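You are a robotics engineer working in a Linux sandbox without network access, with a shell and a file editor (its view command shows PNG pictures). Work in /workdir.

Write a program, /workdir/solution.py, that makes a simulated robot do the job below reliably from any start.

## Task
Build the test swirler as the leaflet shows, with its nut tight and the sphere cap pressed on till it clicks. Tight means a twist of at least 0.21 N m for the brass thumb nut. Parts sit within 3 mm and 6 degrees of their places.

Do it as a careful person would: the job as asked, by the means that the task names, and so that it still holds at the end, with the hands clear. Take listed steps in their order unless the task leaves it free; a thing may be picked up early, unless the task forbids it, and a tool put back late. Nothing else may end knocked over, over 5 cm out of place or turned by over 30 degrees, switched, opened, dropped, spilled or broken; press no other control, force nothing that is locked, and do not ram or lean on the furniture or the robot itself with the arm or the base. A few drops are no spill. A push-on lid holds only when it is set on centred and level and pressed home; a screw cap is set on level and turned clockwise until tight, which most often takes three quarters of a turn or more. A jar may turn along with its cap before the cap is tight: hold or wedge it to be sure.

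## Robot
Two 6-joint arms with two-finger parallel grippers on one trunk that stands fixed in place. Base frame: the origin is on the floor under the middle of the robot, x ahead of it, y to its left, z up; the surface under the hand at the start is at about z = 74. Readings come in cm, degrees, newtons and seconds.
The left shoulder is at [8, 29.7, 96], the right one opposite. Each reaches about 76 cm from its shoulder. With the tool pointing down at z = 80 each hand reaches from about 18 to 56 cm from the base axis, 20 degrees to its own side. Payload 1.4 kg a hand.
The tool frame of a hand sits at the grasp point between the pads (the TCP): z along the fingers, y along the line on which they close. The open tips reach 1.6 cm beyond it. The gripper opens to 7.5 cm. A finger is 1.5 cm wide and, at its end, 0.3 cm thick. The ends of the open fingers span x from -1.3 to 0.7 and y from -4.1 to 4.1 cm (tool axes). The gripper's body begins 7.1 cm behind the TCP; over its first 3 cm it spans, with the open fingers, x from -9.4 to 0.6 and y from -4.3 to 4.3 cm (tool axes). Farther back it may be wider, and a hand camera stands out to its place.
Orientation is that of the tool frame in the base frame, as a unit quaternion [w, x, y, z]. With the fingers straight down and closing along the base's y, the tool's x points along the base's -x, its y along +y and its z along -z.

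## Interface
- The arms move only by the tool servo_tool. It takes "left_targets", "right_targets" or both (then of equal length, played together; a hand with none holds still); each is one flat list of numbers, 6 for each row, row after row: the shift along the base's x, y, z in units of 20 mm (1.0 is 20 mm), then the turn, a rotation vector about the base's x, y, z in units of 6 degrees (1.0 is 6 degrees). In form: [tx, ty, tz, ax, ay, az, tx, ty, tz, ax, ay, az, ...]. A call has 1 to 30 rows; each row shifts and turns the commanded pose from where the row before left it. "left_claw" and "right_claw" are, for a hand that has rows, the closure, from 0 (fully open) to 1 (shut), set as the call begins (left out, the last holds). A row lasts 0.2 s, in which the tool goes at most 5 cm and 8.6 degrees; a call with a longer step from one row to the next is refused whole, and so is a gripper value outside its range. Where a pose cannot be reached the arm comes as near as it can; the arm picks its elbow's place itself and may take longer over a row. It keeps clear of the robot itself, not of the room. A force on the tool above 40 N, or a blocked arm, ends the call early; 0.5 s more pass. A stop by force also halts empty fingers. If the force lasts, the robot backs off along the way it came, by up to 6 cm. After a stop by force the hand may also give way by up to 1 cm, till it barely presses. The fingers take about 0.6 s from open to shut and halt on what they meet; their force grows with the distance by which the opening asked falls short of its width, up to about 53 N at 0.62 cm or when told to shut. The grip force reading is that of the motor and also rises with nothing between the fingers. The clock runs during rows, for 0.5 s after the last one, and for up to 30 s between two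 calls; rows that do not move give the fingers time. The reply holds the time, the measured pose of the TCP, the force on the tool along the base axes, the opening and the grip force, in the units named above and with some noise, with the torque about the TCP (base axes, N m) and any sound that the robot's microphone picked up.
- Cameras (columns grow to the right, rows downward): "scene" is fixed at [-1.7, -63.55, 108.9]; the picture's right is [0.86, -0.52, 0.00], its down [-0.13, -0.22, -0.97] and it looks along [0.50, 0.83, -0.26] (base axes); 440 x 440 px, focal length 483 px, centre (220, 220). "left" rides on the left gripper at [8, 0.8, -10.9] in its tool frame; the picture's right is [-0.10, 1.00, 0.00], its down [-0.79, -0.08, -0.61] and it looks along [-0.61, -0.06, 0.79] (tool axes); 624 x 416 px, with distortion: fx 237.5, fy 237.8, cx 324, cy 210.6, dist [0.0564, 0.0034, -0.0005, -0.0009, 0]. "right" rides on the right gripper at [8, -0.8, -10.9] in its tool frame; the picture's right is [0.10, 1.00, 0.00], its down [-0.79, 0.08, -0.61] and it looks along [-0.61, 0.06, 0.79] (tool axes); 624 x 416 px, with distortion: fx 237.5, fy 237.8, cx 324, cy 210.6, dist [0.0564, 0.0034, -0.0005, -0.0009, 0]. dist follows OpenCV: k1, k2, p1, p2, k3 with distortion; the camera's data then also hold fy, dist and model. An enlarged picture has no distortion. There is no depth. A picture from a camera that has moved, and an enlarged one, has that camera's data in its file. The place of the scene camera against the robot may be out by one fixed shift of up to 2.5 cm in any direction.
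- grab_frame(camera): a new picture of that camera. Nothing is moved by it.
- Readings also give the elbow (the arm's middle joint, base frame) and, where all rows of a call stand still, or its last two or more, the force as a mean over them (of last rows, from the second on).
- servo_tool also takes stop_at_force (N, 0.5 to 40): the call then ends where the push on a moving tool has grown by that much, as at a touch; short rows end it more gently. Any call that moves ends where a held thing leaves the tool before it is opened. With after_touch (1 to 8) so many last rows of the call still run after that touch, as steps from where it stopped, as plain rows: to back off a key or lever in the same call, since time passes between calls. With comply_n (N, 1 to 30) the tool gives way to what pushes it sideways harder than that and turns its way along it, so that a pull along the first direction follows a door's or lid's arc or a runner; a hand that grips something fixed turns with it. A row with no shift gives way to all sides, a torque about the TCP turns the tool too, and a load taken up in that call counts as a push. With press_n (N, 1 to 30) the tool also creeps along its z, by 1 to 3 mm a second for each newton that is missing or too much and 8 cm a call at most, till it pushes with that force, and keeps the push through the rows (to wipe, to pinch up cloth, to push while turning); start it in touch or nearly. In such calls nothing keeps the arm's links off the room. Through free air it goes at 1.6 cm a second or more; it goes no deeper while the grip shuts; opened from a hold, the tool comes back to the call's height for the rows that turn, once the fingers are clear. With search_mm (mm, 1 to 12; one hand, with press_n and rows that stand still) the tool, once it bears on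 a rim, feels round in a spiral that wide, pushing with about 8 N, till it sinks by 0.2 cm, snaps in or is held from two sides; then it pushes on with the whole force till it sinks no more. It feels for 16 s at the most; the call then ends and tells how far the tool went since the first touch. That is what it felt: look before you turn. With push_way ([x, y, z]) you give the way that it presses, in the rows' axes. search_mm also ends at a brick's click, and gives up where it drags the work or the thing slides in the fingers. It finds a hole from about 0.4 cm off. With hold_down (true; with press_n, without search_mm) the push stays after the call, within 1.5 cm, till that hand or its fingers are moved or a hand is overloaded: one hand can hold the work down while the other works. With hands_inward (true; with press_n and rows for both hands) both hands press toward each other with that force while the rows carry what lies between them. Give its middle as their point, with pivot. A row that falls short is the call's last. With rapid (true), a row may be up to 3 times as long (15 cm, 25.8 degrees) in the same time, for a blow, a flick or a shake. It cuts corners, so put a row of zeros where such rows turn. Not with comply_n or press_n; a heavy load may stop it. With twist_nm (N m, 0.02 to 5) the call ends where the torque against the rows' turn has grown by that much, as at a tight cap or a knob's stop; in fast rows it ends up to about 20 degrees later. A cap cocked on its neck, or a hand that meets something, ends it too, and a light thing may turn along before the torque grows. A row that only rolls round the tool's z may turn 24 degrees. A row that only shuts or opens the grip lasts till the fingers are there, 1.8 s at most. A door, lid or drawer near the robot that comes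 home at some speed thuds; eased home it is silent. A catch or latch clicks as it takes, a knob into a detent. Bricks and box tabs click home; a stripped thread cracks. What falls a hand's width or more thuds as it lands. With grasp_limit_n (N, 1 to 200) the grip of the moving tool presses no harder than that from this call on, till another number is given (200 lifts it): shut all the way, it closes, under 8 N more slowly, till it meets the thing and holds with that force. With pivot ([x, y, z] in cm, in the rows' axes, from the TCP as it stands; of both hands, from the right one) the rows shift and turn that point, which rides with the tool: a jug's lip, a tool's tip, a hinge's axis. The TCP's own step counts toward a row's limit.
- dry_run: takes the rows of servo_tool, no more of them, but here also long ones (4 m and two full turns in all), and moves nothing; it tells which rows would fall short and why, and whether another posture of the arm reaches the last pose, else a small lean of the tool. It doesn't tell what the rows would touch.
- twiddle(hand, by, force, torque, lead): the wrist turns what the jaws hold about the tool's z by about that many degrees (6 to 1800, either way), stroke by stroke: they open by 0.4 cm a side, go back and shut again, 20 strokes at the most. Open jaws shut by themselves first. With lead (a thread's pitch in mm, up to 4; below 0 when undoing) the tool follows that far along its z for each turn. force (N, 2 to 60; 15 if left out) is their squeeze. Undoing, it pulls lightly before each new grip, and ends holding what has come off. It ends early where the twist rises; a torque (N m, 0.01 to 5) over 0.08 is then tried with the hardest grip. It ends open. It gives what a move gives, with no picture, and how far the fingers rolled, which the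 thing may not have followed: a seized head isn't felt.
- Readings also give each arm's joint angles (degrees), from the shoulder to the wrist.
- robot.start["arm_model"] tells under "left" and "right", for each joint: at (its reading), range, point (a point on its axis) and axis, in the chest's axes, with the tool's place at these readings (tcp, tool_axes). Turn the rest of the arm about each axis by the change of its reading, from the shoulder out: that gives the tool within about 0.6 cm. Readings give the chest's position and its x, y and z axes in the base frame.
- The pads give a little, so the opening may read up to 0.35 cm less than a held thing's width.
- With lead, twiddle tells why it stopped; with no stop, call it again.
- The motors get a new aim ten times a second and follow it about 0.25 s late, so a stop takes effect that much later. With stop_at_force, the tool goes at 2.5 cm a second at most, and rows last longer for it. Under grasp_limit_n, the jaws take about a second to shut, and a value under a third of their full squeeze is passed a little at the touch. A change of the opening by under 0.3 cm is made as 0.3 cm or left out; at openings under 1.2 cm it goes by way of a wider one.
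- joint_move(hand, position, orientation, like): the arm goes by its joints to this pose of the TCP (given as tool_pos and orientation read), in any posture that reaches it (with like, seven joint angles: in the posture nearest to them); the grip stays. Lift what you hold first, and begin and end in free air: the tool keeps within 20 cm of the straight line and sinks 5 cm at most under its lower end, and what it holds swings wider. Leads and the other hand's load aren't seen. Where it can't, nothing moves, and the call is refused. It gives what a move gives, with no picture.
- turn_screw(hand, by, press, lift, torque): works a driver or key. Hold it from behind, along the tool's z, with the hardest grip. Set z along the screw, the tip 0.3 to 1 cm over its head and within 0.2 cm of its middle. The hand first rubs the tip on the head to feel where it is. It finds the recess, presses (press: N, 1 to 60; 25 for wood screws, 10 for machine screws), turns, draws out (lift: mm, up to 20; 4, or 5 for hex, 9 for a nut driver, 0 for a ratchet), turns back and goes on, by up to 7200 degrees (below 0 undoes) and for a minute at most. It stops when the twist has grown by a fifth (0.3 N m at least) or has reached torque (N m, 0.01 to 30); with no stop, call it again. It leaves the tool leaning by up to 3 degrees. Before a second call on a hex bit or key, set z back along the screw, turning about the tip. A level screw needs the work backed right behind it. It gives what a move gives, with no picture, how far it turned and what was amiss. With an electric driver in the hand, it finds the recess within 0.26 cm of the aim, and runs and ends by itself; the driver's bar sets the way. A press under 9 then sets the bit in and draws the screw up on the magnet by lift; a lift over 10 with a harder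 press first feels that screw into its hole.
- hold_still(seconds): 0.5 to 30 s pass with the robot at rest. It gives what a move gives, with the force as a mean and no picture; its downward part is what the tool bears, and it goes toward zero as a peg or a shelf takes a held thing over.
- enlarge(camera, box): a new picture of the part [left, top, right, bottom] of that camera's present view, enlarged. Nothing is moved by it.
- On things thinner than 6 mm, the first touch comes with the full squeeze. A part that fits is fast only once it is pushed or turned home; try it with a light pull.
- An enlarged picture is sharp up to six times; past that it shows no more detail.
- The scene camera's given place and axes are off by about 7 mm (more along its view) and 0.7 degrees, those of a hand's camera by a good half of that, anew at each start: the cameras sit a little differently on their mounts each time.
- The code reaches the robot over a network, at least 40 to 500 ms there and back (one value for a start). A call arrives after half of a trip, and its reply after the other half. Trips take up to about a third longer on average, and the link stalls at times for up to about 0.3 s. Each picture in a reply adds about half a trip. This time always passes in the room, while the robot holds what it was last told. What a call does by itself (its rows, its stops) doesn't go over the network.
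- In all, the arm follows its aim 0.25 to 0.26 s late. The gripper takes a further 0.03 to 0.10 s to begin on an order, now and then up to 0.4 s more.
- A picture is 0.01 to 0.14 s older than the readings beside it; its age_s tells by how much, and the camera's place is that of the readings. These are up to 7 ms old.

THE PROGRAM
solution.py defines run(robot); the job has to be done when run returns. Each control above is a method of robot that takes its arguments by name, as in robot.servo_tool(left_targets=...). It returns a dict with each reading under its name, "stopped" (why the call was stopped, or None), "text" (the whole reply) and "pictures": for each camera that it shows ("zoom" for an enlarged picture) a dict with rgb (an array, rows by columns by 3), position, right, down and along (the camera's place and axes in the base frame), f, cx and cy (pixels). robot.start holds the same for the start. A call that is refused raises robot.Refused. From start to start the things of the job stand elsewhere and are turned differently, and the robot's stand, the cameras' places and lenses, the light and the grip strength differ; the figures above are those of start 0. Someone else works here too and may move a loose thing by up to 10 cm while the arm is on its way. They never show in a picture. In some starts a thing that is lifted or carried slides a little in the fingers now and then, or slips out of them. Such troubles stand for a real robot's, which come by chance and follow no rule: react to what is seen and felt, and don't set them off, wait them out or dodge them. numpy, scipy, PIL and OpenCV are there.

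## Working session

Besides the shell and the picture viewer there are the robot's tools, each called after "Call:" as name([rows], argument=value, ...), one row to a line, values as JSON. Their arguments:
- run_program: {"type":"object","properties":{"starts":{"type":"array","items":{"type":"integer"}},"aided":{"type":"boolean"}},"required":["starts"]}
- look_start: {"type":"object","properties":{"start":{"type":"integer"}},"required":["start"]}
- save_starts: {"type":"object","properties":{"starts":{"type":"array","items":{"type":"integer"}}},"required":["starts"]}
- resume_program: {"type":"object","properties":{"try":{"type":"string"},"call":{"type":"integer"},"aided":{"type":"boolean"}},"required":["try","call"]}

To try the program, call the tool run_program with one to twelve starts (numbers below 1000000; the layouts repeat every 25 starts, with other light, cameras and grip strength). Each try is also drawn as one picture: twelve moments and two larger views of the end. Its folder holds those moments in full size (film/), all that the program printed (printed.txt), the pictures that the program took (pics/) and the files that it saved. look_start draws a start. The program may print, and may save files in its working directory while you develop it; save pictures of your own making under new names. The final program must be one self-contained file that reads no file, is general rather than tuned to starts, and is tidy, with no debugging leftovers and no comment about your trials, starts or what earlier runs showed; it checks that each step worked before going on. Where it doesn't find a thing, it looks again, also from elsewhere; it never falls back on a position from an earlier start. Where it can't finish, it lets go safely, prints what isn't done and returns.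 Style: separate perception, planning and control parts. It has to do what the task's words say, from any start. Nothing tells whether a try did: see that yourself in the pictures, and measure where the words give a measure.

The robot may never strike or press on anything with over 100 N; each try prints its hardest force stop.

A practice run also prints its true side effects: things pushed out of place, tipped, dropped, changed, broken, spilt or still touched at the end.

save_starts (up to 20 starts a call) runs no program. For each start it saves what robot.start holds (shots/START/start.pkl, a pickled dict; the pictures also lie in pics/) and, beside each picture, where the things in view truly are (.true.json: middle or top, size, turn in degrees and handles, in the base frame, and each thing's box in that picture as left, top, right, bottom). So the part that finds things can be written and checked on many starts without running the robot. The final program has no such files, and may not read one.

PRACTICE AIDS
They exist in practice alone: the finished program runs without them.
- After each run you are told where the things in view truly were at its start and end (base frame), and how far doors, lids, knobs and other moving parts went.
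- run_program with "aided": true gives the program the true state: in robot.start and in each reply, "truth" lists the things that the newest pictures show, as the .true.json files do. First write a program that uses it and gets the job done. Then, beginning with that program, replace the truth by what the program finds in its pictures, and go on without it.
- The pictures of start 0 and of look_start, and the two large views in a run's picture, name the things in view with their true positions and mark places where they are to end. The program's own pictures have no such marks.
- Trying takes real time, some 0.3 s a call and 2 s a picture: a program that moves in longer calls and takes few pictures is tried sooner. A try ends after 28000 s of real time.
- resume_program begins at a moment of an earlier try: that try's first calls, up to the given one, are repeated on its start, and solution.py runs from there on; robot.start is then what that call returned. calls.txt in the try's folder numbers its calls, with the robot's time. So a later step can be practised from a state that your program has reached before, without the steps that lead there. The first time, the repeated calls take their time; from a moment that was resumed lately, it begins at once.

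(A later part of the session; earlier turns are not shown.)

```bash
cd /workdir; cat src/l_strategy.py src/m_control.py
```

```text
# =============================================================================
# Planning: which move comes next
# =============================================================================

Move = namedtuple('Move', 'transfer target')


def on_table(spots, kind, lies, every=30):
    """The poses of a part that lies so at some spots, in all headings."""
    return [shift(*spot, TABLE) @ turn(z=angle) @ lie for spot in spots
            for lie in lies for angle in ([0] if kind.round(lie) else range(0, 360, every))]


class Strategy:
    EASY = 2.2  # a transfer that costs more is worth a move that prepares it
    GAIN = 0.7  # by how much such a move has to make it cheaper
    SPOTS = np.array(list(itertools.product(np.arange(26.0, 60), np.arange(-26.0, 42))))
    PLAIN_GRIP = VANE.grips[1][0]  # upright, by the faces

    def __init__(self, world, planner):
        self.world, self.planner, self.plate = world, planner, world.plate

    def loose(self, kind):
        return [thing for thing in self.world.all(kind) if thing.host is not self.plate]

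    def strays(self):
        return [vane for vane in self.world.all(VANE) if vane.host is None]

    def vacant(self, host, thing):
        """The places of a host that are vacant for a thing, without those that another, fallen vane is near."""
        strays = [vane for vane in self.strays() if vane is not thing]
        return [place for place in self.world.vacant(host, thing.kind) if all(
            norm((host.pose @ place)[:2, 3] - vane.middle[:2]) > self.nearness(vane, vane) for vane in strays)]

    def places_in(self, host, thing):
        return Target(thing.kind, host, self.vacant(host, thing))

    @staticmethod
    def nearness(thing, other):
        """Within this distance, another part may keep the fingers from a part."""
        return thing.kind.reach + other.kind.radius + 1.5

    def move(self, things, *targets, below=np.inf):
        """The cheapest move of one of the things into one of the targets."""
        best = None
        for target in targets:
            transfer = self.planner.transfer(things, target, below)
            if transfer:
                best, below = Move(transfer, target), transfer.cost
        return best

    def next_move(self, kind):
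        """The move that puts a part of this kind on the plate, or that prepares for it."""
        if kind is not VANE:
            thing = self.loose(kind)[0]
            return (self.settle_plate() or self.deliver(thing, self.plate)
                    or self.tip_up(thing) or self.uncover(thing))
        for vane in self.strays():
            move = self.deliver(vane, self.plate, self.world.rack) or self.uncover(vane)
            if move:
                return move
        vanes = [vane for vane in self.loose(VANE) if vane.host]
        return vanes and (self.settle_plate() or self.prepared(
            self.move(vanes, self.places_in(self.plate, vanes[0])), partial(self.help_vanes, vanes)))

    def prepared(self, direct, prepare):
        """The direct move, unless it is hard and another one can make it easier."""
        cost = direct.transfer.cost if direct else np.inf
        return (cost > self.EASY and prepare(cost - self.GAIN)) or direct

    def deliver(self, thing, *hosts):
        targets = [self.places_in(host, thing) for host in hosts]
        return self.prepared(self.move([thing], *targets), partial(self.relay, thing, targets))

    def relay(self, thing, targets, to_beat):
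        """Takes a part to a spot on the table from which a target is easier to reach."""
        kind, spots, options = thing.kind, self.free_spots(thing)[:60], []
        for lie in kind.rests:
            places = on_table(spots, kind, [lie])
            bounds = np.min([self.planner.prospects(thing, places, target) for target in targets], 0)
            options += [(bound, place) for bound, place in zip(bounds, places) if bound < to_beat]
        best, least = None, to_beat + 2.5
        for bound, place in sorted(options, key=lambda option: option[0])[:250]:
            there = self.move([thing], Target(kind, None, [place]), below=least - bound)
            if there:
                with self.world.supposing(thing, place):
                    onward = self.move([thing], *targets, below=min(to_beat, least - there.transfer.cost))
                if onward:
                    best, least = there, there.transfer.cost + onward.transfer.cost
        return best

    def tip_up(self, thing):
        """Sets a part that has fallen over down at a handy spot, as nearly upright as one grip allows."""
        kind, spots = thing.kind, self.free_spots(thing)[:24:2]
        for angle in range(0, 181, 12):
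            move = self.move([thing], Target(kind, None, on_table(spots, kind, [kind.laid(turn(y=angle))])))
            if move:
                return move
        return None

    def uncover(self, thing):
        """Takes away a neighbour of a part that the fingers can't get at."""
        neighbours = [other for other in self.world.things if other is not thing and other.kind in ORDER
                      and norm((other.middle - thing.middle)[:2]) < self.nearness(thing, other)]
        for other in sorted(neighbours, key=lambda other: norm(other.middle - thing.middle)):
            if other.host is None:
                move = self.set_aside(other, thing.middle[:2])
            else:
                hosts = [self.world.rack] + [self.plate] * (other.host is not self.plate)
                move = thing.kind is other.kind and self.move([other], *[self.places_in(host, other) for host in hosts])
            if move:
                return move
        return None

    def free_spots(self, thing, reserved=None):
        """Places on the table with room for a thing and the hand round it, the handiest first."""
        grid = self.SPOTS
        room = self.world.room_on_table(grid, [thing]) - thing.kind.radius
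        if reserved is not None:
            room = np.minimum(room, norm(grid - reserved, axis=1) - PLATE.radius - thing.kind.radius)
        reach = np.max([norm(grid - chain.base, axis=1) for chain in self.planner.calibration.chains.values()], 0)
        cost = np.maximum(reach - 42, 0) / 5 + np.maximum(5 - room, 0)
        spots = np.zeros((0, 2))
        for i in np.argsort(cost):
            if room[i] > 0.8 and (norm(grid[i] - spots, axis=1) > 4).all():
                spots = np.vstack([spots, grid[i]])
        return spots

    def set_aside(self, thing, reserved):
        """Takes a part out of the way, well clear of a spot."""
        for spot in self.free_spots(thing, reserved)[:10]:
            move = self.move([thing], Target(thing.kind, None, on_table([spot], thing.kind, thing.kind.rests[:1])))
            if move:
                return move
        return None

    def put_away(self, arm, thing):
        """Where a part that is in the hand can be left; None if there is no such place."""
        kind, spots = thing.kind, self.free_spots(thing)[:30]
        targets = [self.places_in(self.world.rack, thing)] + [
            Target(kind, None, on_table([spot], kind, lies)) for lies in (kind.rests, kind.lies) for spot in spots]
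        for target in targets:
            if self.planner.placing(arm.hand, thing, grip_on(arm, thing), target)[1] is not None:
                return target
        return None

    def work_costs(self, spots):
        """How bad spots are for the plate, by the left arm's reach and its room to turn above them."""
        reach = norm(spots - self.planner.calibration.chains['left'].base, axis=-1)
        overhead = self.world.surroundings.distance(np.c_[spots, np.full(len(spots), TABLE + 24)])
        return np.maximum(reach - 42, 0) + np.maximum(32 - reach, 0) + np.maximum(15 - overhead, 0)

    def settle_plate(self):
        """A move toward having the plate at a good spot for the work; None if it is at one."""
        plate, here = self.plate, self.plate.pose[:2, 3]
        if self.work_costs(here[None])[0] < 2.5:
            return None
        small = [thing for thing in self.world.things if thing.host is None and thing.kind in ORDER]
        spots = self.SPOTS[self.work_costs(self.SPOTS) < 1.5]
        spots = spots[self.world.room_on_table(spots, [plate] + small) > PLATE.radius + 1.2]
        gaps = np.array([norm(spots - thing.middle[:2], axis=1) - thing.kind.radius - PLATE.radius
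                         for thing in small] + [np.full(len(spots), 9.0)])
        room = np.minimum(self.world.room_on_table(spots, [plate] + small) - PLATE.radius,
                          np.where(gaps > 1, gaps, 9).min(0))
        costs = (self.work_costs(spots) + 4 * (gaps <= 1).sum(0) + np.maximum(3 - room, 0)
                 + norm(spots - here, axis=1) / 20)
        for i in np.argsort(costs)[:30:3]:
            target = Target(PLATE, None, [shift(*spots[i], TABLE)])
            blockers = [thing for thing, gap in zip(small, gaps[:, i]) if gap <= 1]
            move = self.set_aside(blockers[0], spots[i]) if blockers else self.move([plate], target)
            if move:
                return move
        return None

    def plain_cost(self, vane):
        return self.planner.best_pose('left', vane.pose @ VANE.symmetries @ self.PLAIN_GRIP.pose, Planner.APPROACH,
                                      self.PLAIN_GRIP.width + Planner.OPENING, [vane])[0]

    def help_vanes(self, vanes, to_beat):
        """Turns the plate if a vane is handy, else takes a vane to a handier slot of the rack."""
        handiest = min(vanes, key=self.plain_cost)
        if self.plain_cost(handiest) < 1.2:
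            return self.turn_plate(vanes, handiest, to_beat)
        rack, options = self.world.rack, []
        for slot in self.vacant(rack, handiest):
            with self.world.supposing(handiest, rack.pose @ slot):
                options.append((self.plain_cost(handiest), slot))
        handy = [slot for cost, slot in options if cost < min(1.2, min(c for c, _ in options) + 0.2)]
        return self.move(vanes, Target(VANE, rack, handy))

    def turn_plate(self, vanes, vane, to_beat):
        """Turns the plate so that most of its vacant slots are easy to reach."""
        plate, vacant, options = self.plate, self.world.vacant(self.plate, VANE), []
        if any(norm(stray.middle - plate.middle) < PLATE.reach + VANE.reach for stray in self.strays()):
            return None
        for angle in range(-180, 180, 20):
            place = plate.pose @ turn(z=angle)
            with self.world.supposing(plate, place):
                costs = [self.planner.placing('left', vane, self.PLAIN_GRIP, Target(VANE, plate, [seat]))[0]
                         for seat in vacant]
            if min(costs) + self.plain_cost(vane) < min(to_beat, self.EASY):
                options.append((np.minimum(costs, 3).sum() + abs(angle) / 400, place))
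        for _, place in sorted(options, key=lambda option: option[0]):
            with self.world.supposing(plate, place):
                helps = self.move(vanes, self.places_in(plate, vane), below=to_beat)
            move = helps and self.move([plate], Target(PLATE, None, [place], spinning=False))
            if move:
                return move
        return None


# =============================================================================
# Control: one arm, moved in true poses
# =============================================================================

class Trouble(Exception):
    """A step didn't work."""


def mislaid(thing, what):
    """The trouble of a thing that isn't where it was believed to be; it counts as missing from now on."""
    thing.lose()
    return Trouble(what % thing.kind.name)


def pose_read(readings, hand):
    w, x, y, z = readings[hand + '_orientation']
    return pose(Rotation.from_quat([x, y, z, w]).as_matrix(), readings[hand + '_tool_pos'])


def camera_read(data):
    u, _, v = np.linalg.svd(np.stack([data['right'], data['down'], data['along']], 1))
    return pose(u @ v, data['position'])


class Arm:
    ROW_UNITS = np.array([2, 2, 2, 6, 6, 6])

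    def __init__(self, robot, hand, calibration):
        self.robot, self.hand, self.calibration = robot, hand, calibration
        self.reply = robot.start
        self.read = self.aim = pose_read(self.reply, hand)
        self.heard = ''
        self.lift = 0.0  # N, upward: what the command is set to exert
        self.touching = False  # whether the tool may be held off its aim by what it touches
        self.grasp = 0.0  # the gap at which the fingers have shut on something

    @property
    def pose(self):
        """The tool's true pose."""
        return self.calibration.tool(self.hand, self.read)

    @property
    def meant(self):
        """Where the tool would be if it touched nothing."""
        return self.calibration.tool(self.hand, self.aim) if self.touching else self.pose

    @property
    def gap(self):
        return self.reply[self.hand + '_finger_gap']

    @property
    def squeezing(self):
        return self.reply[self.hand + '_finger_force'] > 15

    @property
    def twist(self):
        """N m against a clockwise turn about the vertical."""
        return self.reply[self.hand + '_ft_torque'][2]

    def joint_room(self, tools):
        return self.calibration.chains[self.hand].margin(self.calibration.joints(self.hand, np.array(tools)))

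    def call(self, name, **arguments):
        try:
            self.reply = getattr(self.robot, name)(**arguments)
        except self.robot.Refused as refusal:
            raise Trouble('the robot refused a call: %s' % refusal)
        self.heard += self.reply.get('heard', '')
        self.read = self.aim = pose_read(self.reply, self.hand)
        return self.reply

    def follow(self, tools, rest=2, gap=None, lift=None, touching=False, **options):
        """Runs through the poses, a row each, and tells whether it got to the end."""
        chain = self.calibration.chains[self.hand]
        only_friction = norm(difference(self.aim, self.read)[:3]) < 0.3
        if tools and (self.joint_room(tools) < -15).any():
            raise Trouble('a pose is out of reach of the %s arm' % self.hand)
        reads = [between(self.aim, self.read, 0 if self.touching else 0.6 if only_friction else 1)]
        reads += [self.calibration.reading(self.hand, T) for T in tools]
        lifts = np.linspace(self.lift, self.lift if lift is None else lift, len(reads))
        commands = [chain.straining(T, force * UP) for T, force in zip(reads, lifts)]
        rows = [difference(A, B) / self.ROW_UNITS for A, B in zip(commands, commands[1:])]
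        rows += [np.zeros(6)] * rest
        if gap is not None:
            options[self.hand + '_claw'] = float(np.clip(1 - gap / FULL_GAP, 0, 1))
        for first in range(0, len(rows), 30):
            options[self.hand + '_targets'] = np.ravel(rows[first:first + 30]).tolist()
            stopped = self.call('servo_tool', **options)['stopped'] or ''
            if self.grasp and (self.gap < self.grasp / 2 or 'left the tool' in stopped):
                self.grasp, self.lift, self.touching = 0.0, 0.0, False
                raise Trouble('a part has slipped out of the %s hand' % self.hand)
            if stopped:
                note('STOP', stopped[:60])
                self.lift, self.touching = 0.0, False
                return False
            if 'out of reach' in self.reply['text']:
                note('STOP short', difference(self.read, commands[-1]))
                self.lift, self.touching = 0.0, False
                if norm(difference(self.read, commands[-1]) / [1, 1, 1, 3, 3, 3]) > 1.5:
                    raise Trouble('the %s arm has fallen short' % self.hand)
                return True
        self.aim, self.lift, self.touching = reads[-1], lifts[-1], touching
        return True

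    def glide(self, goal, stride=1.0, **options):
        return self.follow(straight(self.meant, goal, stride), **options)

    def strain(self, lift):
        """Stays in place and takes up an upward force; a negative one presses down."""
        return self.follow([self.meant] * (2 + int(abs(lift - self.lift) / 3)), lift=lift, touching=self.touching)

    def settle(self, goal, tolerance=0.06):
        """Works off the sideways lag that the joints' friction leaves."""
        for _ in range(4):
            miss = difference(self.pose, goal)
            if norm(miss * [1, 1, 0, 0.1, 0.1, 0.1]) < tolerance:
                return
            self.glide(raised(goal, -miss[2]), 0.5)

    def open(self, gap):
        self.grasp = 0.0
        self.follow([], rest=3, gap=gap, touching=self.touching)

    def shut(self):
        self.follow([], rest=6, gap=0, touching=self.touching)
        self.grasp = self.gap

    def picture(self, points=None):
        """A picture from this hand's camera: whole, or enlarged round some points."""
        if points is None:
            data = self.robot.grab_frame(camera=self.hand)['pictures'][self.hand]
        else:
            whole = Picture(self.robot.start['pictures'][self.hand],
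                            self.calibration.camera(self.hand, self.read))
            data = self.robot.enlarge(camera=self.hand, box=whole.frame_round(points))['pictures']['zoom']
        return Picture(data, self.calibration.camera(self.hand, self.read))
```

```bash
cd /workdir; cat src/n_job.py
```

```text
# =============================================================================
# Control: taking parts and putting them down
# =============================================================================

class Handler:
    NUDGES = ((0, 0), (-0.12, 0), (-0.25, 0), (0.15, 0),  # of each try at a seat: along the pads, and across
              (-0.1, 0.2), (-0.1, -0.2), (-0.45, 0), (0.35, 0))
    HEAVY = 5.0  # N
    HOME = 0.45  # a part that rests nearer than this has gone in
    THIN = 0.7  # a part that lies flatter is taken with the fingertips touching down

    def __init__(self, arms, world, planner, eyes):
        self.arms, self.world, self.planner, self.eyes = arms, world, planner, eyes

    def outline(self, arm):
        """Points of the hand and its load in the tool's frame, their margins, and the load."""
        load = self.world.carried_by(arm)
        points = np.vstack([hand_points(arm.gap)]
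                           + [apply(inv(arm.pose) @ thing.pose, thing.kind.points) for thing in load])
        return points, np.r_[HAND_MARGINS, np.zeros(len(points) - len(HAND_MARGINS))], load

    def travel(self, arm, goal):
        way = self.planner.route(arm.hand, arm.pose, goal, arm.gap, self.world.carried_by(arm))
        if way is None:
            raise Trouble('no free way for the %s arm' % arm.hand)
        if not arm.follow(way):
            raise Trouble('the %s arm was stopped on its way' % arm.hand)

    def rise(self, arm):
        """Straight up, till the hand and its load are above all that stands on the table."""
        lack = AIRSPACE[2] - lowest_point(arm.pose, self.outline(arm)[0])
        if lack > 0:
            arm.glide(self.planner.lifted(arm.hand, arm.pose, arm.pose[2, 3] + lack + 1), 1.5)

    def back_off(self, arm):
        """Takes a hand up; if it carries nothing, it first lets go of what it may have shut on."""
        if arm.squeezing and not self.world.carried_by(arm):
            arm.strain(0)
            arm.open(max(arm.gap + Planner.LETTING_GO, 1.5))
        self.rise(arm)

    def park(self, arm):
        home = self.planner.home(arm.hand)
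        if norm(difference(arm.pose, home)[:3]) > 3:
            self.travel(arm, home)

    def arm(self, hand):
        """An arm to work with; the other one gets out of its way."""
        self.park(self.arms[other_hand(hand)])
        return self.arms[hand]

    def carry(self, move):
        arm, thing = self.arm(move.transfer.hand), move.transfer.thing
        self.take(arm, thing, move.transfer.grip, move.transfer.opening)
        self.put(arm, thing, move.target)

    def put(self, arm, thing, target):
        (self.set_down if target.host is None else self.insert)(arm, thing, target)

    def reach(self, arm, thing, grip, opening):
        """Shuts the fingers on a part; gives its pose as seen, and the tool's before they shut."""
        arm.open(grip.width + opening)
        self.travel(arm, raised(thing.pose @ grip.pose, Planner.APPROACH))
        seen = self.eyes.locate(arm, thing)
        if seen is None:
            raise mislaid(thing.host or thing, 'the %s is not where it was')
        goal = seen @ grip.pose
        arm.glide(raised(goal, Planner.APPROACH - 0.8))
        if not arm.glide(raised(goal, 0.5), 0.5, stop_at_force=12):
            raise mislaid(thing, 'the fingers met something at the %s')
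        arm.glide(goal, 0.4)
        arm.settle(goal, 0.12)
        if np.ptp(apply(thing.pose, thing.kind.points)[:, 2]) < self.THIN:
            arm.glide(raised(goal, -0.45), 0.2, touching=True)
            seen = raised(seen, lowest_point(arm.pose, FINGERTIP_POINTS) - lowest_point(seen, thing.kind.points))
        before = arm.pose
        arm.shut()
        note('shut', thing.kind.name, arm.gap, grip.width, difference(goal, before)[:3], difference(goal, arm.pose))
        if abs(arm.gap + 0.12 - grip.width) > 0.3:
            raise mislaid(thing, 'the fingers missed the %s')
        return seen, before

    def take(self, arm, thing, grip, opening):
        way_out = self.planner.way_out(thing)
        seen, before = self.reach(arm, thing, grip, opening)
        if thing.host is not None:
            again = self.eyes.locate(arm, thing)
            note('again', again is not None and to_step(inv(seen) @ again))
            seen = seen if again is None else again
        self.hold(arm, thing, seen)
        weight = sum(part.kind.weight for part in self.world.carried_by(arm))
        if weight > 2:
            arm.strain(weight)
        arm.glide(raised(before, way_out if weight < self.HEAVY else 2.5), 0.7)
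        note('lifted', difference(before, arm.pose), arm.reply[arm.hand + '_ft_force'])

    @staticmethod
    def hold(arm, thing, seen):
        """The closing fingers have centred the thing between them."""
        thing.put(seen, arm)
        thing.trail.clear()
        thing.local = shift(y=-apply(thing.local, thing.kind.middle)[1]) @ thing.local

    def best_place(self, arm, thing, target):
        place = self.planner.placing(arm.hand, thing, grip_on(arm, thing), target, -0.3)[1]
        if place is None:
            raise Trouble('no place for the %s as it is held' % thing.kind.name)
        return place

    def set_down(self, arm, thing, target):
        place = self.best_place(arm, thing, target)
        goal = place @ inv(thing.local)
        self.travel(arm, raised(goal, 2.5))
        arm.glide(raised(goal, 1.2), 0.5)
        arm.glide(raised(goal, -0.3), 0.3, touching=True)
        note('down', difference(goal, arm.pose), arm.reply[arm.hand + '_ft_force'])
        self.release(arm, thing, place, None)

    def abandon(self, arm, thing):
        """Lowers a part onto whatever is under it and lets go."""
        arm.glide(raised(arm.pose, TABLE - lowest_point(arm.pose, self.outline(arm)[0])), 0.5, stop_at_force=8)
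        self.release(arm, thing, thing.pose, None)

    def insert(self, arm, thing, target):
        short = []  # how far from home each try was held up
        for nudge in self.NUDGES:
            place = self.best_place(arm, thing, target)
            goal = self.line_up(arm, thing, target, place)
            if thing.kind is SHROUD:
                short.append(self.ease_down(arm, thing, target.host, place, goal))
            else:
                goal = shift(*apply(turn(z=heading(goal[:3, 1]) - 90), (*nudge, 0))) @ goal
                short.append(self.lower(arm, goal, target.travel))
            if short[-1] < self.HOME and (thing.kind is not CAP or self.press(arm)):
                return self.release(arm, thing, target.host.pose @ place, target.host)
            arm.glide(raised(goal, target.travel + Planner.HOVER))
            if thing.kind is PLUG and np.less(short, 1.5).sum() > 1:
                shroud = self.world.all(SHROUD)[0]
                shroud.unseat(shroud.pose, self.world.plate.middle)
                raise Trouble('the shroud is in the way of the neck plug')
        raise Trouble('the %s does not go in' % thing.kind.name)

    def line_up(self, arm, thing, target, place):
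        """Brings a part over its place; gives the tool's pose with the part home."""
        height = target.travel + Planner.HOVER
        hover = raised(target.host.pose @ place @ inv(thing.local), height + 1.5)
        for tool in itertools.islice(self.planner.peering(arm.hand, hover, arm.gap, thing, target.host), 3):
            self.travel(arm, tool)
            goal = self.sight(arm, thing, target.host, place)
            if goal is not None:
                if norm(difference(arm.pose, hover)[:2]) > 2:
                    self.travel(arm, raised(goal, height))
                return goal
        raise mislaid(target.host, 'the %s is not where it was')

    def sight(self, arm, thing, host, place):
        """The tool's pose with the part at a place in the host, as both are seen; None if the host isn't."""
        seen = self.eyes.standing(arm, host, self.eyes.close_up(arm, host, 1))
        return None if seen is None else shift(*thing.aim_off) @ seen @ place @ inv(self.eyes.held(arm, thing))

    def ease_down(self, arm, thing, host, place, goal):
        """Like lower, for the shroud: nothing centres it, so it is aimed anew just over the vanes."""
        arm.glide(raised(goal, thing.kind.travel + 0.5))
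        if arm.glide(raised(goal, SKIRT + Planner.HOVER), 0.5, stop_at_force=12):
            closer = self.sight(arm, thing, host, place)
            note('* closer', closer is not None and difference(goal, closer))
            goal = goal if closer is None else closer
            for height in (SKIRT + 0.5, SKIRT, 0.2):
                arm.glide(raised(goal, height), 0.3)
                note('eased', difference(goal, arm.pose))
            arm.settle(raised(goal, 0.2), 0.05)
            note('eased', difference(goal, arm.pose))
        return difference(goal, arm.pose)[2] - 0.1

    def lower(self, arm, goal, travel):
        """Lowers a part into the mouth of its seat and on; gives how far from home it has come to rest."""
        arm.glide(raised(goal, travel + 1.3))
        arm.glide(raised(goal, travel + 0.45), 0.4)
        arm.settle(raised(goal, travel + 0.45))
        note('mouth', difference(raised(goal, travel + 0.45), arm.pose))
        inside = raised(goal, max(travel - 1.5, -0.3))
        arm.glide(inside, 0.25, stop_at_force=12, touching=True)
        note('in', difference(inside, arm.pose), arm.reply[arm.hand + '_ft_force'])
        if travel > 1.2 and difference(inside, arm.pose)[2] < 0.75:
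            arm.glide(raised(goal, -0.3), 0.5, stop_at_force=12, touching=True)
            note('home', difference(goal, arm.pose), arm.reply[arm.hand + '_ft_force'])
        miss = difference(goal, arm.pose)
        return max(miss[2], norm(miss[:2]) - 0.2)

    @staticmethod
    def press(arm):
        """Presses ever harder until a snap is heard."""
        arm.heard = ''
        for force in range(6, 27, 3):
            if not arm.strain(-force) or 'snap' in arm.heard:
                break
        note('pressed', force, arm.heard, arm.reply[arm.hand + '_ft_force'])
        arm.strain(0)
        return 'snap' in arm.heard

    def release(self, arm, thing, place, host):
        if arm.lift > self.HEAVY:
            arm.strain(0)
        note('letting go', difference(place, thing.pose))
        arm.open(arm.gap + Planner.LETTING_GO + 0.2)
        thing.put(place, host)
        arm.glide(raised(arm.pose, Planner.APPROACH), lift=0)


class Spanner:
    """Screws the nut down with the left hand, stroke by stroke."""

    GRIP = Grip(shift(z=0.7) @ POINTING_DOWN @ shift(z=-PAD), 2.95, 0)
    NEEDED, AIMED_AT = 0.22, 0.32  # N m beyond the friction of free turning
    BEARING = 0.08  # N m at which the nut has met the collar
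    LONGEST = 1.6 * 360 * (THREAD_TOP - NUT_HOME) / PITCH

    def __init__(self, handler):
        self.handler = handler
        self.twists = []  # (degrees turned, N m read)

    @property
    def turned(self):
        return self.twists[-1][0] if self.twists else 0

    def gains(self):
        """Each twist so far beyond the friction of free turning, as the mean of two readings."""
        angles, twists = np.array([(0, 0)] + self.twists).T
        free = twists[angles < self.turned - 240]
        return angles[1:], (twists[1:] + twists[:-1]) / 2 - np.clip(np.median(free) if len(free) else 1, 0, 0.15)

    def ended(self):
        """The twist is there, or it has stopped growing as the fingers slip."""
        angles, gains = self.gains()
        slack = np.r_[0, angles[gains < self.AIMED_AT / 2]][-1]
        return bool(self.twists) and (gains[-1] > self.AIMED_AT or self.turned - slack > 110
                                      or self.turned > self.LONGEST)

    def tighten(self, nut):
        handler, arm = self.handler, self.handler.arm('left')
        stack = [nut.host] + handler.world.carried_by(nut.host)
        gap = self.GRIP.width + Planner.LETTING_GO + 0.3
        span = handler.planner.stroke(arm.hand, nut.pose @ self.GRIP.pose, gap, stack)
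        if span is None or span[0] - span[1] < 50:
            raise Trouble('there is no room to turn the nut')
        first, last = span
        seen, _ = handler.reach(arm, nut, self.GRIP._replace(pose=turn(z=first) @ self.GRIP.pose), Planner.OPENING)
        axis = shift(*seen[:2, 3], seen[2, 3] - nut.local[2, 3]) @ turn(z=heading(seen[:3, 0]))

        def tool(angle):
            return axis @ shift(z=nut.local[2, 3]) @ turn(z=angle) @ self.GRIP.pose

        while True:
            self.stroke(arm, nut, tool, first, last)
            arm.strain(0)
            arm.open(gap)
            if self.ended():
                break
            arm.follow([tool(angle) for angle in np.linspace(last, first, 2 + (first - last) // 8)[1:]])
            arm.settle(tool(first), 0.12)
            arm.shut()
        arm.glide(raised(arm.pose, Planner.APPROACH))
        note('screwed', self.turned, self.gains()[1][-8:])
        reached, self.twists = self.gains()[1][-10:].max(), []
        if reached < self.NEEDED:
            raise Trouble('the nut does not get tight')

    def stroke(self, arm, nut, tool, angle, last):
        """One clockwise stroke; once the nut bears, in short steps that press the plate down against spinning."""
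        while angle > last and not self.ended():
            bearing = bool(self.twists) and self.gains()[1][-1] > self.BEARING
            step = min(12 if bearing else 48, angle - last)
            way = [tool(a) for a in np.linspace(angle, angle - step, 2 + (step - 1) // 8)[1:]]
            if not arm.follow(way, rest=3, lift=-9 if bearing else -3, touching=True):
                raise Trouble('the hand was stopped at the nut')
            angle -= step
            nut.local = raised(nut.local, -min(PITCH * step / 360, nut.local[2, 3] - NUT_HOME))
            self.twists.append((self.turned + step, arm.twist))
            note('twist', self.turned, arm.twist, arm.reply[arm.hand + '_ft_force'], arm.heard)
```

```bash
cd /workdir; cat src/o_scout.py src/p_job.py
```

```text
# =============================================================================
# Control: looking round for the things
# =============================================================================

class Scout:
    LOOKOUTS = {'left': ((34, 8), (34, 34), (60, 36), (60, 10)),
                'right': ((34, -8), (58, -6), (56, -30), (34, -32))}
    WIDE, CLOSE = 10, 3  # radii to inspect
    WORTH_A_LOOK, LIKELY, SURE = 0.25, 0.33, 0.46

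    def __init__(self, handler):
        self.handler, self.world = handler, handler.world
        self.planner, self.eyes = handler.planner, handler.eyes

    def viewpoints(self, arm, target):
        tools = self.planner.viewpoints(arm.hand, np.array(target, float), *self.handler.outline(arm))
        if len(tools) == 0:
            raise Trouble('the %s camera cannot be brought to bear' % arm.hand)
        return tools

    def face(self, arm, target, among):
        """Brings the camera to one of the nearest viewpoints of a target."""
        tools = self.viewpoints(arm, target)[:among]
        self.handler.travel(arm, min(tools, key=lambda T: norm(difference(arm.pose, T) / [1, 1, 1, 6, 6, 6])))

    def circle(self, arm, spot, count):
        """Takes the camera round a spot, and stops at each viewpoint."""
        for tool in self.planner.spread(arm.hand, self.viewpoints(arm, spot), spot, count):
            self.handler.travel(arm, tool)
            yield

    def free_arm(self, spot):
        """An empty hand to look at a spot with, the nearer one if it can be."""
        hand = 'left' if spot[1] > -3 else 'right'
        arm = self.handler.arm(other_hand(hand) if self.world.carried_by(self.handler.arms[hand]) else hand)
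        self.handler.rise(arm)
        if arm.gap < FULL_GAP - 0.5:
            arm.open(FULL_GAP)
        return arm

    def look_round(self):
        views = []
        for arm in self.handler.arms.values():
            self.handler.rise(arm)
        for hand, spots in self.LOOKOUTS.items():
            for spot in spots:
                with suppress(Trouble):
                    arm = self.handler.arm(hand)
                    self.face(arm, (*spot, TABLE), 40)
                    views.append(self.eyes.view(arm))
        return views

    def explore(self):
        """Calibrates the arms, finds the kit, and maps what stands round it."""
        for hand in HANDS:
            arm = self.handler.arm(hand)
            for gap, doubt in ((5.5, [0.5] * 3 + [0.7] * 3), (2.8, [0.15] * 3 + [0.5] * 3)):
                arm.open(gap)
                if not any(self.eyes.fingers(arm, doubt) for _ in range(3)):
                    raise Trouble('the %s camera does not show the fingers' % hand)
            arm.open(FULL_GAP)
        for _ in range(4):
            views = self.look_round()
            if self.find_plate(views) and all(self.calibrate(hand, views) for hand in HANDS):
                break
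        else:
            raise Trouble('the back plate is not to be seen')
        self.find_kit(views)
        self.world.surroundings = self.eyes.survey(views).surroundings(self.world.things)

    def find_plate(self, views):
        plate, arm = self.world.plate, self.handler.arm('left')
        for _, place in self.eyes.survey(views).candidates(PLATE, PLATE.lies)[:3]:
            plate.put(place)
            self.face(arm, plate.middle, 30)
            if self.eyes.sight_plate(arm, rough=True, anew=True):
                return True
        plate.lose()
        return False

    def calibrate(self, hand, views):
        """Sights the plate from many postures; adds the whole views from there to the given ones."""
        arm, misses = self.handler.arm(hand), 0
        tools = self.viewpoints(arm, self.world.plate.pose[:3, 3])
        for count, tool in enumerate(self.planner.varied(hand, tools, 7)):
            self.handler.travel(arm, tool)
            misses += not self.eyes.sight_plate(arm, rough=count < 3)
            views.append(self.eyes.view(arm))
        return misses <= 2

    def find_kit(self, views):
        """Searches the views, and then new ones, for all that is missing."""
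        for attempt in range(4):
            if attempt:
                views += self.look_round()
            survey = self.eyes.survey(views[-8:] if attempt else views)
            for thing in self.world.missing():
                for place in self.candidates(survey, thing.kind, thing.kind.lies[:1], self.world.plate.middle):
                    if self.identify(thing, place) or (attempt and self.seek(thing, [(place[:3, 3], self.CLOSE)])):
                        break
            if not self.world.missing():
                return
        raise Trouble('not to be found: ' + ', '.join(thing.kind.name for thing in self.world.missing()))

    def candidates(self, survey, kind, lies, near):
        """The likeliest poses of a part by a survey; likelier near a point."""
        found = sorted(survey.candidates(kind, lies), key=lambda pair: norm(pair[1][:2, 3] - near[:2]) / 60 - pair[0])
        note('candidates', kind.name, [(round(float(s), 2), T[:2, 3].round().tolist()) for s, T in found])
        return [place for _, place in found if self.world.unclaimed(place[:3, 3])][:3]

    def identify(self, thing, place, pushed=False):
        """Tells whether a thing stands at a place or, if it may have been pushed, near it."""
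        arm = self.free_arm(place[:3, 3])
        self.face(arm, apply(place, thing.kind.middle), 10)
        thing.put(place)
        found = self.eyes.identify(arm, thing)
        if pushed and not found:
            self.eyes.trace(arm, thing)
            found = self.eyes.identify(arm, thing)
        if not found:
            thing.put(Thing.NOWHERE)
        return found

    def inspect(self, thing, spot, radius):
        """Looks for a part round a spot from several sides, however it lies; gives how sure a pose is, and that."""
        arm, spot = self.free_arm(spot), np.r_[spot[:2], max(spot[2], TABLE + 1.5)]
        clues = [self.eyes.clues(arm, spot, radius + thing.kind.reach / 2) for _ in self.circle(arm, spot, 4)]
        hunches = [T for _, T in self.world.homes(thing) if norm(T[:2, 3] - spot[:2]) < radius]
        sureness, place = Search(thing.kind, clues, self.world).near(spot, radius + 3, hunches)
        note('* inspected', thing.kind.name, spot, radius, '->', sureness, apply(place, thing.kind.middle), lean(place))
        if radius > self.CLOSE and sureness > self.WORTH_A_LOOK:
            return self.inspect(thing, apply(place, thing.kind.middle), self.CLOSE)
        return sureness, place

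    def seek(self, thing, haunts):
        """Inspects spots till a part is found; the oftener it has eluded the hand, the surer the find has to be."""
        finds, enough = [], self.SURE + 0.08 * len(thing.trail[1:])
        for haunt in haunts if thing.kind in ORDER else ():
            with suppress(Trouble):
                finds.append(self.inspect(thing, *haunt))
                if finds[-1][0] > enough:
                    break
        sureness, place = max(finds, key=lambda find: find[0], default=(0, None))
        if sureness > self.LIKELY:
            self.world.lodge(thing, place)
        return not thing.missing

    def haunts(self, thing):
        """Spots to look for a part that has fallen or been moved, the likeliest first, with their radii."""
        last, first = (apply(T, thing.kind.middle) for T in (thing.trail[0], thing.trail[-1]))
        below = np.r_[last[:2], TABLE]
        yield below, self.WIDE
        yield last, self.CLOSE
        if norm((last - first)[:2]) > self.WIDE / 2:
            yield np.r_[first[:2], TABLE], self.WIDE
        for place in self.candidates(self.eyes.survey(self.look_round()), thing.kind, thing.kind.lies, last):
            yield place[:3, 3], self.CLOSE
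        for host in sorted((self.world.plate, self.world.rack), key=lambda host: norm(host.middle - last)):
            yield host.pose[:3, 3], self.WIDE
        for spot in below + ring(1.7 * self.WIDE, 0, 15)[::2, :3]:
            if self.world.surroundings.may_hold(spot):
                yield spot, self.WIDE

    def recover(self, thing):
        """Finds a thing again."""
        if thing.kind in ORDER:
            found = self.seek(thing, self.haunts(thing))
        else:
            found = self.identify(thing, thing.trail[0], pushed=True) or any(
                self.identify(thing, place, pushed=True) for place in self.candidates(
                    self.eyes.survey(self.look_round()), thing.kind, thing.kind.lies, thing.trail[0][:3, 3]))
        if not found:
            raise Trouble('the %s is not to be found' % thing.kind.name)

    def check(self, arm, thing):
        """Makes sure that a part is where it was put; if it isn't, it counts as loose or as missing."""
        kind, tolerance = thing.kind, 0.36 if thing.kind is SHROUD else 0.55
        if thing.host is None:
            if kind.off_balance(thing.pose) > 1 or self.eyes.standing(arm, thing) is None:
                thing.lose()
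            return
        fit = kind is not SHROUD and self.eyes.seated(arm, thing)
        note('seated', fit and fit.step)
        if fit and kind.apart(thing.pose, fit.pose) < tolerance:
            return
        fits = list(filter(None, [self.eyes.seated(arm, thing) for _ in self.circle(arm, thing.middle, 4)]))
        if len(fits) < 2:
            raise mislaid(thing, 'the %s is not to be seen in its seat')
        place = thing.pose @ from_step(fused(fits, Eyes.SEAT_DOUBT, np.repeat([0.05, 0.3], 3)))
        note('* checked', len(fits), difference(thing.pose, place), kind.apart(thing.pose, place))
        if kind.apart(thing.pose, place) > tolerance:
            thing.unseat(place, thing.middle)
            raise Trouble('the %s does not sit well' % kind.name)
        if kind is SHROUD:
            thing.put(shift(*(place - thing.pose)[:2, 3]) @ thing.pose, thing.host)


# =============================================================================
# The job
# =============================================================================

class Job:
    PATIENCE, MOST_STEPS = 20, 130  # troubles and steps before giving up

    def __init__(self, robot):
        start = robot.start
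        chains = {hand: Chain(start['arm_model'][hand], np.array(start['chest position'])) for hand in HANDS}
        mounts = {hand: inv(pose_read(start, hand)) @ camera_read(start['pictures'][hand]) for hand in HANDS}
        calibration = Calibration(chains, mounts)
        self.world = World()
        self.arms = {hand: Arm(robot, hand, calibration) for hand in HANDS}
        planner = Planner(self.world, calibration)
        self.strategy = Strategy(self.world, planner)
        self.handler = Handler(self.arms, self.world, planner, Eyes(self.world, calibration))
        self.scout, self.spanner = Scout(self.handler), Spanner(self.handler)
        self.explored = self.tight = False
        self.move = None  # the one that is under way
        self.unchecked = None  # an arm and the part that it has just put down

    def steps_left(self):
        """The leaflet's steps that are not done, in their order: a name and the part that it is about."""
        steps = [('%s put on' % kind.name, kind) for kind in ORDER if self.strategy.loose(kind)]
        if not self.tight:
            steps.insert(len(steps) - len(self.strategy.loose(CAP)), ('nut tightened', None))
        return steps

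    def in_hand(self):
        return [thing for thing in self.world.things if isinstance(thing.host, Arm)]

    def advance(self):
        """Does the one thing that is due."""
        if not self.explored:
            self.scout.explore()
            self.explored = True
        elif self.world.missing():
            self.recover(self.world.missing()[0])
        elif self.unchecked:
            due, self.unchecked = self.unchecked, None
            self.scout.check(*due)
        elif self.in_hand():
            self.put_down(self.in_hand()[0])
        else:
            self.build(self.steps_left()[0][1])

    def recover(self, thing):
        self.scout.recover(thing)
        if thing.host is self.world.plate:
            self.unchecked = self.scout.free_arm(thing.middle), thing

    def build(self, kind):
        move = self.move = self.strategy.next_move(kind) if kind else self.strategy.settle_plate()
        if move:
            self.handler.carry(move)
            self.move, self.unchecked = None, (self.arms[move.transfer.hand], move.transfer.thing)
        elif kind:
            self.loosen(kind)
            raise Trouble('no grip takes the %s to its place' % kind.name)
        else:
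            self.spanner.tighten(self.world.all(NUT)[0])
            self.tight = True

    def loosen(self, kind):
        """With no move left: asks for less room, and then looks at the loose parts anew."""
        if self.world.leeway < 1.5:
            self.world.leeway += 0.8
        else:
            for thing in self.strategy.loose(kind):
                if thing.host is None:
                    thing.lose()

    def put_down(self, thing):
        """Ends a move that was broken off, or else leaves the part where it can be taken anew."""
        arm = self.handler.arm(thing.host.hand)
        target = self.move.target if self.move else self.strategy.put_away(arm, thing)
        if target:
            self.handler.put(arm, thing, target)
        else:
            self.handler.abandon(arm, thing)
        self.move, self.unchecked = None, (arm, thing)

    def take_stock(self):
        """After a trouble: a move goes on only if its host has to be found first; else its grip is shunned."""
        slipped = [thing for thing in self.in_hand() if not thing.host.grasp]
        for thing in slipped:
            thing.lose()
        if self.move and not (self.in_hand() and self.move.target.host in self.world.missing()):
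            self.handler.planner.setbacks[self.move.transfer.key] += not slipped
            self.move = None
        for arm in self.arms.values():
            with suppress(Trouble):
                self.handler.back_off(arm)

    def work(self):
        troubles = 0
        for _ in range(self.MOST_STEPS):
            if troubles >= self.PATIENCE or not (self.steps_left() or self.unchecked):
                break
            try:
                self.advance()
            except Exception as trouble:
                note('!! TROUBLE', trouble if isinstance(trouble, Trouble) else traceback.format_exc())
                print('Trouble:', trouble)
                troubles += 1
                self.take_stock()

    def withdraw(self):
        """Leaves what the hands hold and takes them clear."""
        self.move = None
        for leave in (self.put_down, lambda thing: self.handler.abandon(thing.host, thing)):
            for thing in self.in_hand():
                with suppress(Trouble):
                    leave(thing)
        for arm in self.arms.values():
            with suppress(Trouble):
                self.handler.rise(arm)
                self.handler.travel(arm, self.handler.planner.home(arm.hand, aside=0))


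def run(robot):
    job = Job(robot)
    job.work()
    job.withdraw()
    left = [name for name, _ in job.steps_left()]
    print('Not done: ' + ', '.join(left) if left else 'The swirler is built.')
```

```bash
cd /workdir; cat dev/plan.py; echo ------; cat /tmp/mem.py; echo -----; cat dev/tail.py; echo ----; cat dev/drops.py; echo; ls runs | tail -40; free -m; nproc
```

```text
"""dry planning on the explored worlds of earlier runs"""
import sys,glob,re; sys.path.insert(0,'/workdir/dev')
from lib import *
def explored(folder):
    ns=sorted(int(re.findall(r's(\d+)\.pkl',f)[0]) for f in glob.glob(folder+'/s[0-9]*.pkl'))
    for n in ns:
        j=revive(folder,n)
        if j.explored: break
    for t in j.world.things: t.__dict__.setdefault('aim_off',np.zeros(3)); t.last_host=None; t.trail=[]
    j.handler.planner.setbacks=Counter(); j.world.leeway=0; return j
def step(j,kind,routes=True):
    P,W=j.handler.planner,j.world; t0=time.time(); m=j.strategy.next_move(kind); dt=time.time()-t0
    if not m and W.leeway<1.5: W.leeway+=.8; return step(j,kind,routes)
    if not m: return None,'NO MOVE %s'%kind.name
    t=m.transfer; th=t.thing; tool=th.pose@t.grip.pose; frm=th.middle
    place=(m.target.host.pose if m.target.host else np.eye(4))@P.placing(t.hand,th,t.grip,m.target)[1]; end=place@t.grip.pose; bad=''
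    if routes:
        if P.route(t.hand,P.home(t.hand),raised(tool,3.5),t.grip.width+t.opening,[]) is None: bad+=' NOROUTE1'
        up=P.way_out(th) if th is not W.plate else 2.5
        th.put(raised(th.pose,up))
        if P.route(t.hand,raised(tool,up),raised(end,m.target.travel+(1.5 if m.target.host else 2.5)),t.grip.width,[th]+W.carried_by(th)) is None: bad+=' NOROUTE2'
    if th.kind.off_balance(place)>1:
        i,T=th.kind.nearest_lie(place); place=shift(*apply(place,th.kind.middle)[:2],TABLE)@turn(z=heading((T@inv(th.kind.lies[i]))[:3,0]))@th.kind.lies[i]; bad+=' tip'
    th.put(place,m.target.host)
    to=m.target.host.kind.name[-5:] if m.target.host else '(%.0f,%.0f L%.0f)'%(*th.middle[:2],lean(th.pose))
    return m,'%s%s%.1f w%.1f%s %.0f/%.0f>%s%s%s'%(th.kind.name.split()[-1][:3],t.hand[0].upper(),t.cost,t.grip.width,'t'*(t.opening<1),lean(tool@POINTING_DOWN),lean(end@POINTING_DOWN),to.replace('plate','P').replace('rack','R'),bad,' %.0fs'%dt*(dt>8)+' lee%.1f'%W.leeway*(W.leeway>0))
def build(j,until=None):
    out=[]
    for kind in ORDER:
        if kind is until: break
        while j.strategy.loose(kind) and len(out)<45:
            m,s=step(j,kind,until is None); out.append(s)
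            if not m: return out
    return out
if __name__=='__main__':
    for f in sys.argv[1:]:
        out=build(explored(f)); print(f,len(out),' | '.join(s for s in out if not re.match(r'vanL(0\.|1\.[0-4]).*>P$',s)),flush=True)
------
import sys,resource,tracemalloc,time; sys.path.insert(0,'dev')
rss=lambda:resource.getrusage(resource.RUSAGE_SELF).ru_maxrss//1000
from lib import *
import lib
print('import',rss())
tracemalloc.start()
def peak(cls,name):
    plain=getattr(cls,name)
    def f(*a,**k):
        c0=tracemalloc.get_traced_memory()[0]; tracemalloc.reset_peak(); r=plain(*a,**k); p=(tracemalloc.get_traced_memory()[1]-c0)/1e6
        key=cls.__name__+'.'+name; P[key]=max(P.get(key,0),p); return r
    setattr(cls,name,f)
P={}
for c,n in [(Surroundings,'__init__'),(Search,'first_draw'),(Search,'scores'),(Search,'plausible'),(Search,'__init__'),(Search,'fitted'),(Clues,'__init__'),(View,'__init__'),(Survey,'__init__'),(Survey,'candidates')]: peak(c,n)
kind,pics,world,a=fetch('runs/034_start129/search407.pkl'); print('fetch',rss())
job=revive('runs/034_start129',382); cal=job.handler.planner.calibration
clues=[]
for p,vp,hand,read in pics:
    tool=cal.tool(hand,read); hidden=[apply(tool@T,part.corners) for part,T,_ in hand_shape(7.5).members]
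    known=[(t.kind.shape,t.pose) for t in world.things if norm(t.middle-a[0])<30]
    clues.append(Clues(p,View(vp,hand,read,hidden,0.),Group([(hand_shape(7.5),tool)]+known),a[0]))
print('clues',rss())
print(Search(kind,clues,world).near(*a)[0]); print('search',rss())
s=Survey([c.view for c in clues]); s.candidates(VANE,VANE.lies); print(rss()); print(P)
-----


# ---- development harness ----
import pickle, os, time, traceback, sys
np.set_printoptions(precision=2, suppress=True, linewidth=170)
SPY = None
UNTIL = None
class Enough(BaseException): pass
def fmt(x): return '['+' '.join('%.2f'%v for v in np.ravel(x))+']' if isinstance(x,np.ndarray) else '%.2f'%x if isinstance(x,float) else str(x)
def note(*a):
    if SPY is None: return
    with open('notes.txt','a') as f: print(SPY.n,*map(fmt,a),file=f)
def drawn(pic,shape,T,covers=None,gain=1.3,im=None,col=(0,255,0)):
    if im is None: im=np.clip(pic.rgb*gain,0,255).astype(np.uint8)
    eye=pic.camera[:3,3]; s=placed(T,shape.edges(apply(inv(T),eye),6/pic.scale(T[:3,3])))
    if covers is not None: s=s[~covers.hides(eye,s[:,:3])]
    for u,v in pic.pixels(s[:,:3]):
        if abs(u)<5000 and abs(v)<5000: cv2.circle(im,(int(u*16),int(v*16)),10,col,-1,cv2.LINE_AA,4)
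    return im
def shown(picture,f,name,*a):
    if SPY is None: return
    note('  fit',name,f.support,f.count,*a)
    os.makedirs('fits',exist_ok=True)
    im=drawn(picture,f.shape,f.pose,f.covers); cv2.putText(im,'%d %s %.2f'%(SPY.n,name,f.support),(4,400),0,.6,(255,255,0),2)
    cv2.imwrite('fits/%04d_%s.jpg'%(SPY.n,name.split()[-1]),im[...,::-1])
class Spy:
    def __init__(s,robot,n=0): s.r=robot; s.start=robot.start; s.Refused=robot.Refused; s.log=[]; s.n=n; s.clock=0; s.truth=robot.start.get('truth')
    def __getattr__(s,name):
        def f(**kw):
            r=getattr(s.r,name)(**kw); s.n+=1; s.clock=r.get('clock',s.clock); s.truth=r.get('truth',s.truth)
            s.log.append((s.n,name,kw,{a:b for a,b in r.items() if a!='pictures'}))
            if r.get('heard'): note('HEARD',r['heard'])
            return r
        return f
FIXED={k.name:k for k in (PLATE,RACK,*ORDER)}; FIXED['nowhere']=Thing.NOWHERE
_S={}
def lazy_surroundings(t,h):
    k=hash(h.tobytes())
    if k not in _S: _S[k]=Surroundings(t,h.astype(float))
    return _S[k]
class Saver(pickle.Pickler):
    def persistent_id(s,o):
        if isinstance(o,Spy): return 'robot'
        if isinstance(o,(Kind,np.ndarray)):
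            for k,v in FIXED.items():
                if o is v: return k
    def reducer_override(s,o):
        if isinstance(o,Surroundings): return lazy_surroundings,(o.table,o.heights.astype(np.uint8))
        if isinstance(o,Picture): o.__dict__.pop('slopes',None); o.__dict__.pop('grain',None)
        return NotImplemented
class Loader(pickle.Unpickler):
    robot=None
    def persistent_load(s,k): return s.robot if k=='robot' else FIXED[k]
    def find_class(s,m,n): return globals()[n] if n in globals() and not m.startswith(('numpy','scipy','builtins','collections','copyreg')) else super().find_class(m,n)
def keep(o,fn):
    me=sys.modules.get(Job.__module__)
    if me is None or getattr(me,'Job',None) is not Job:
        import types; me=sys.modules[Job.__module__]=types.ModuleType(Job.__module__); me.__dict__.update(globals())
    with open(fn,'wb') as f: Saver(f).dump(o)
def fetch(fn,robot=None):
    with open(fn,'rb') as f:
        l=Loader(f); l.robot=robot; return l.load()
def revive(folder,n,robot=None):
    if robot is None:
        robot=Spy(type('R',(),dict(start={},Refused=KeyError))())
    robot.start=fetch(folder+'/start.pkl'); robot.n=n
    return fetch('%s/s%d.pkl'%(folder,n),robot)
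def spied(cls,name,before=None):
    plain=getattr(cls,name)
    def f(self,*a,**k):
        before(self,*a,**k); return plain(self,*a,**k)
    setattr(cls,name,f)
def _advance(job):
    if SPY is None: return
    if UNTIL and job.explored and not job.unchecked and not job.strategy.loose(FIXED[UNTIL]): raise Enough()
    note('## clock',SPY.clock,'cpu',time.process_time(),(job.steps_left() or [['end']])[0][0]); keep(job,'s%d.pkl'%SPY.n)
def _carry(h,m):
    t=m.transfer
    note('==',t.thing.kind.name,t.thing.middle,t.hand,'cost',t.cost,'w',t.grip.width+(t.opening<1)*10,'lean',lean(t.thing.pose@t.grip.pose@POINTING_DOWN),lean(t.grip.pose@POINTING_DOWN),'to',m.target.host.kind.name if m.target.host else to_step(m.target.places[0]))
def _survey(e,views):
    if SPY is not None: keep(views,'views%d.pkl'%SPY.n)
spied(Job,'advance',_advance); spied(Handler,'carry',_carry); spied(Eyes,'survey',_survey)
def _search(s,*a):
    if SPY is not None: keep((s.kind,[(c.picture,c.view.picture,c.view.hand,c.view.read) for c in s.clues],s.world,a),'search%d.pkl'%SPY.n)
spied(Search,'near',_search)
DEPTH=[0]
def eyed(name):
    plain=getattr(Eyes,name)
    def f(self,*a,**k):
        if SPY is not None and not DEPTH[0]:
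            os.makedirs('eyes',exist_ok=True); keep((self,a,k),'eyes/%04d_%s.pkl'%(SPY.n,name))
        DEPTH[0]+=1
        try: return plain(self,*a,**k)
        finally: DEPTH[0]-=1
    setattr(Eyes,name,f)
for _n in ('fingers','sight_plate','standing','identify','trace','locate','held','seated'): eyed(_n)
class Replay:
    Refused=KeyError
    def __init__(s,folder,n=0):
        import glob
        s.start=fetch(folder+'/start.pkl'); s.n=n; s.log={l[0]:l for l in pickle.load(open(folder+'/log.pkl','rb'))}
        files=sorted((f for f in glob.glob(folder+'/pics/*.png') if '/000_' not in f),key=lambda f:int(f.split('/')[-1].split('_')[0]))
        calls=[k for k,l in s.log.items() if l[1] in ('enlarge','grab_frame')]
        s.files=dict(zip(calls,files[-len(calls):]))
    def data(s,n):
        import json
        f=s.files[n]; d=json.load(open(f[:-3]+'json')); d['rgb']=cv2.imread(f)[...,::-1].copy(); return d
    def __getattr__(s,name):
        def f(**kw):
            s.n+=1; _,was,kw0,r=s.log[s.n]; assert was==name,(s.n,was,name)
            if s.n in s.files: r=dict(r,pictures={'zoom' if name=='enlarge' else kw['camera']:s.data(s.n)})
            return r
        return f
_R={}
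def look(fn):
    """eyes, args, kwargs of a saved measurement, with a robot that replays its pictures"""
    folder=os.path.dirname(os.path.dirname(fn))
    if folder not in _R: _R[folder]=Replay(folder)
    _R[folder].n=int(os.path.basename(fn)[:4]); return fetch(fn,_R[folder])
plain_run=run
def run(robot):
    global SPY
    SPY=Spy(robot)
    try:
        if RESUME:
            job=revive(*RESUME,SPY); Job.__new__=lambda c,*a:job if a else object.__new__(c); Job.__init__=lambda *a:None
        keep(SPY.start,'start.pkl')
        plain_run(SPY)
    except Enough: pass
    except Exception: note(traceback.format_exc()); traceback.print_exc()
    note('## end',SPY.clock,'cpu',time.process_time())
    pickle.dump(SPY.log,open('log.pkl','wb'))
----

START=int(os.getcwd().split('start')[-1]); RNG=np.random.default_rng(START); ARMED=[0,0]
ODDS=globals().get('ODDS') or {VANE:.15,SHROUD:.12,CAP:.15}
def _put(h,arm,thing,target):
    ARMED[0]=ARMED[1]<2 and RNG.uniform()<ODDS.get(thing.kind,.2)
spied(Handler,'put',_put)
_follow=Arm.follow
def follow(arm,tools,*a,**k):
    if ARMED[0] and arm.grasp and len(tools)>3:
        ARMED[0]=0; ARMED[1]+=1; n=RNG.integers(1,len(tools)); _follow(arm,tools[:n],rest=0)
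        note('* DROP at',arm.pose[:3,3])
        for claw in (max(1-(arm.gap+.8)/FULL_GAP,0),1): arm.robot.servo_tool(**{arm.hand+'_targets':[0]*24,arm.hand+'_claw':claw})
        _follow(arm,[],rest=2); tools=tools[n:]
    return _follow(arm,tools,*a,**k)
Arm.follow=follow

027_start56
027_start57
027_start58
027_start59
027_start60
027_start61
028_start54
029_start54
030_start54
031_start75
031_start76
031_start77
031_start78
031_start79
031_start80
031_start82
031_start83
031_start84
031_start86
032_start0
033_start100
033_start101
033_start102
033_start103
033_start104
033_start105
033_start106
033_start107
033_start110
033_start111
034_start125
034_start126
034_start127
034_start128
034_start129
034_start131
034_start132
034_start133
034_start134
034_start135
               total        used        free      shared  buff/cache   available
Mem:            3984         366        3309          13         576        3617
Swap:              0           0           0
2
```

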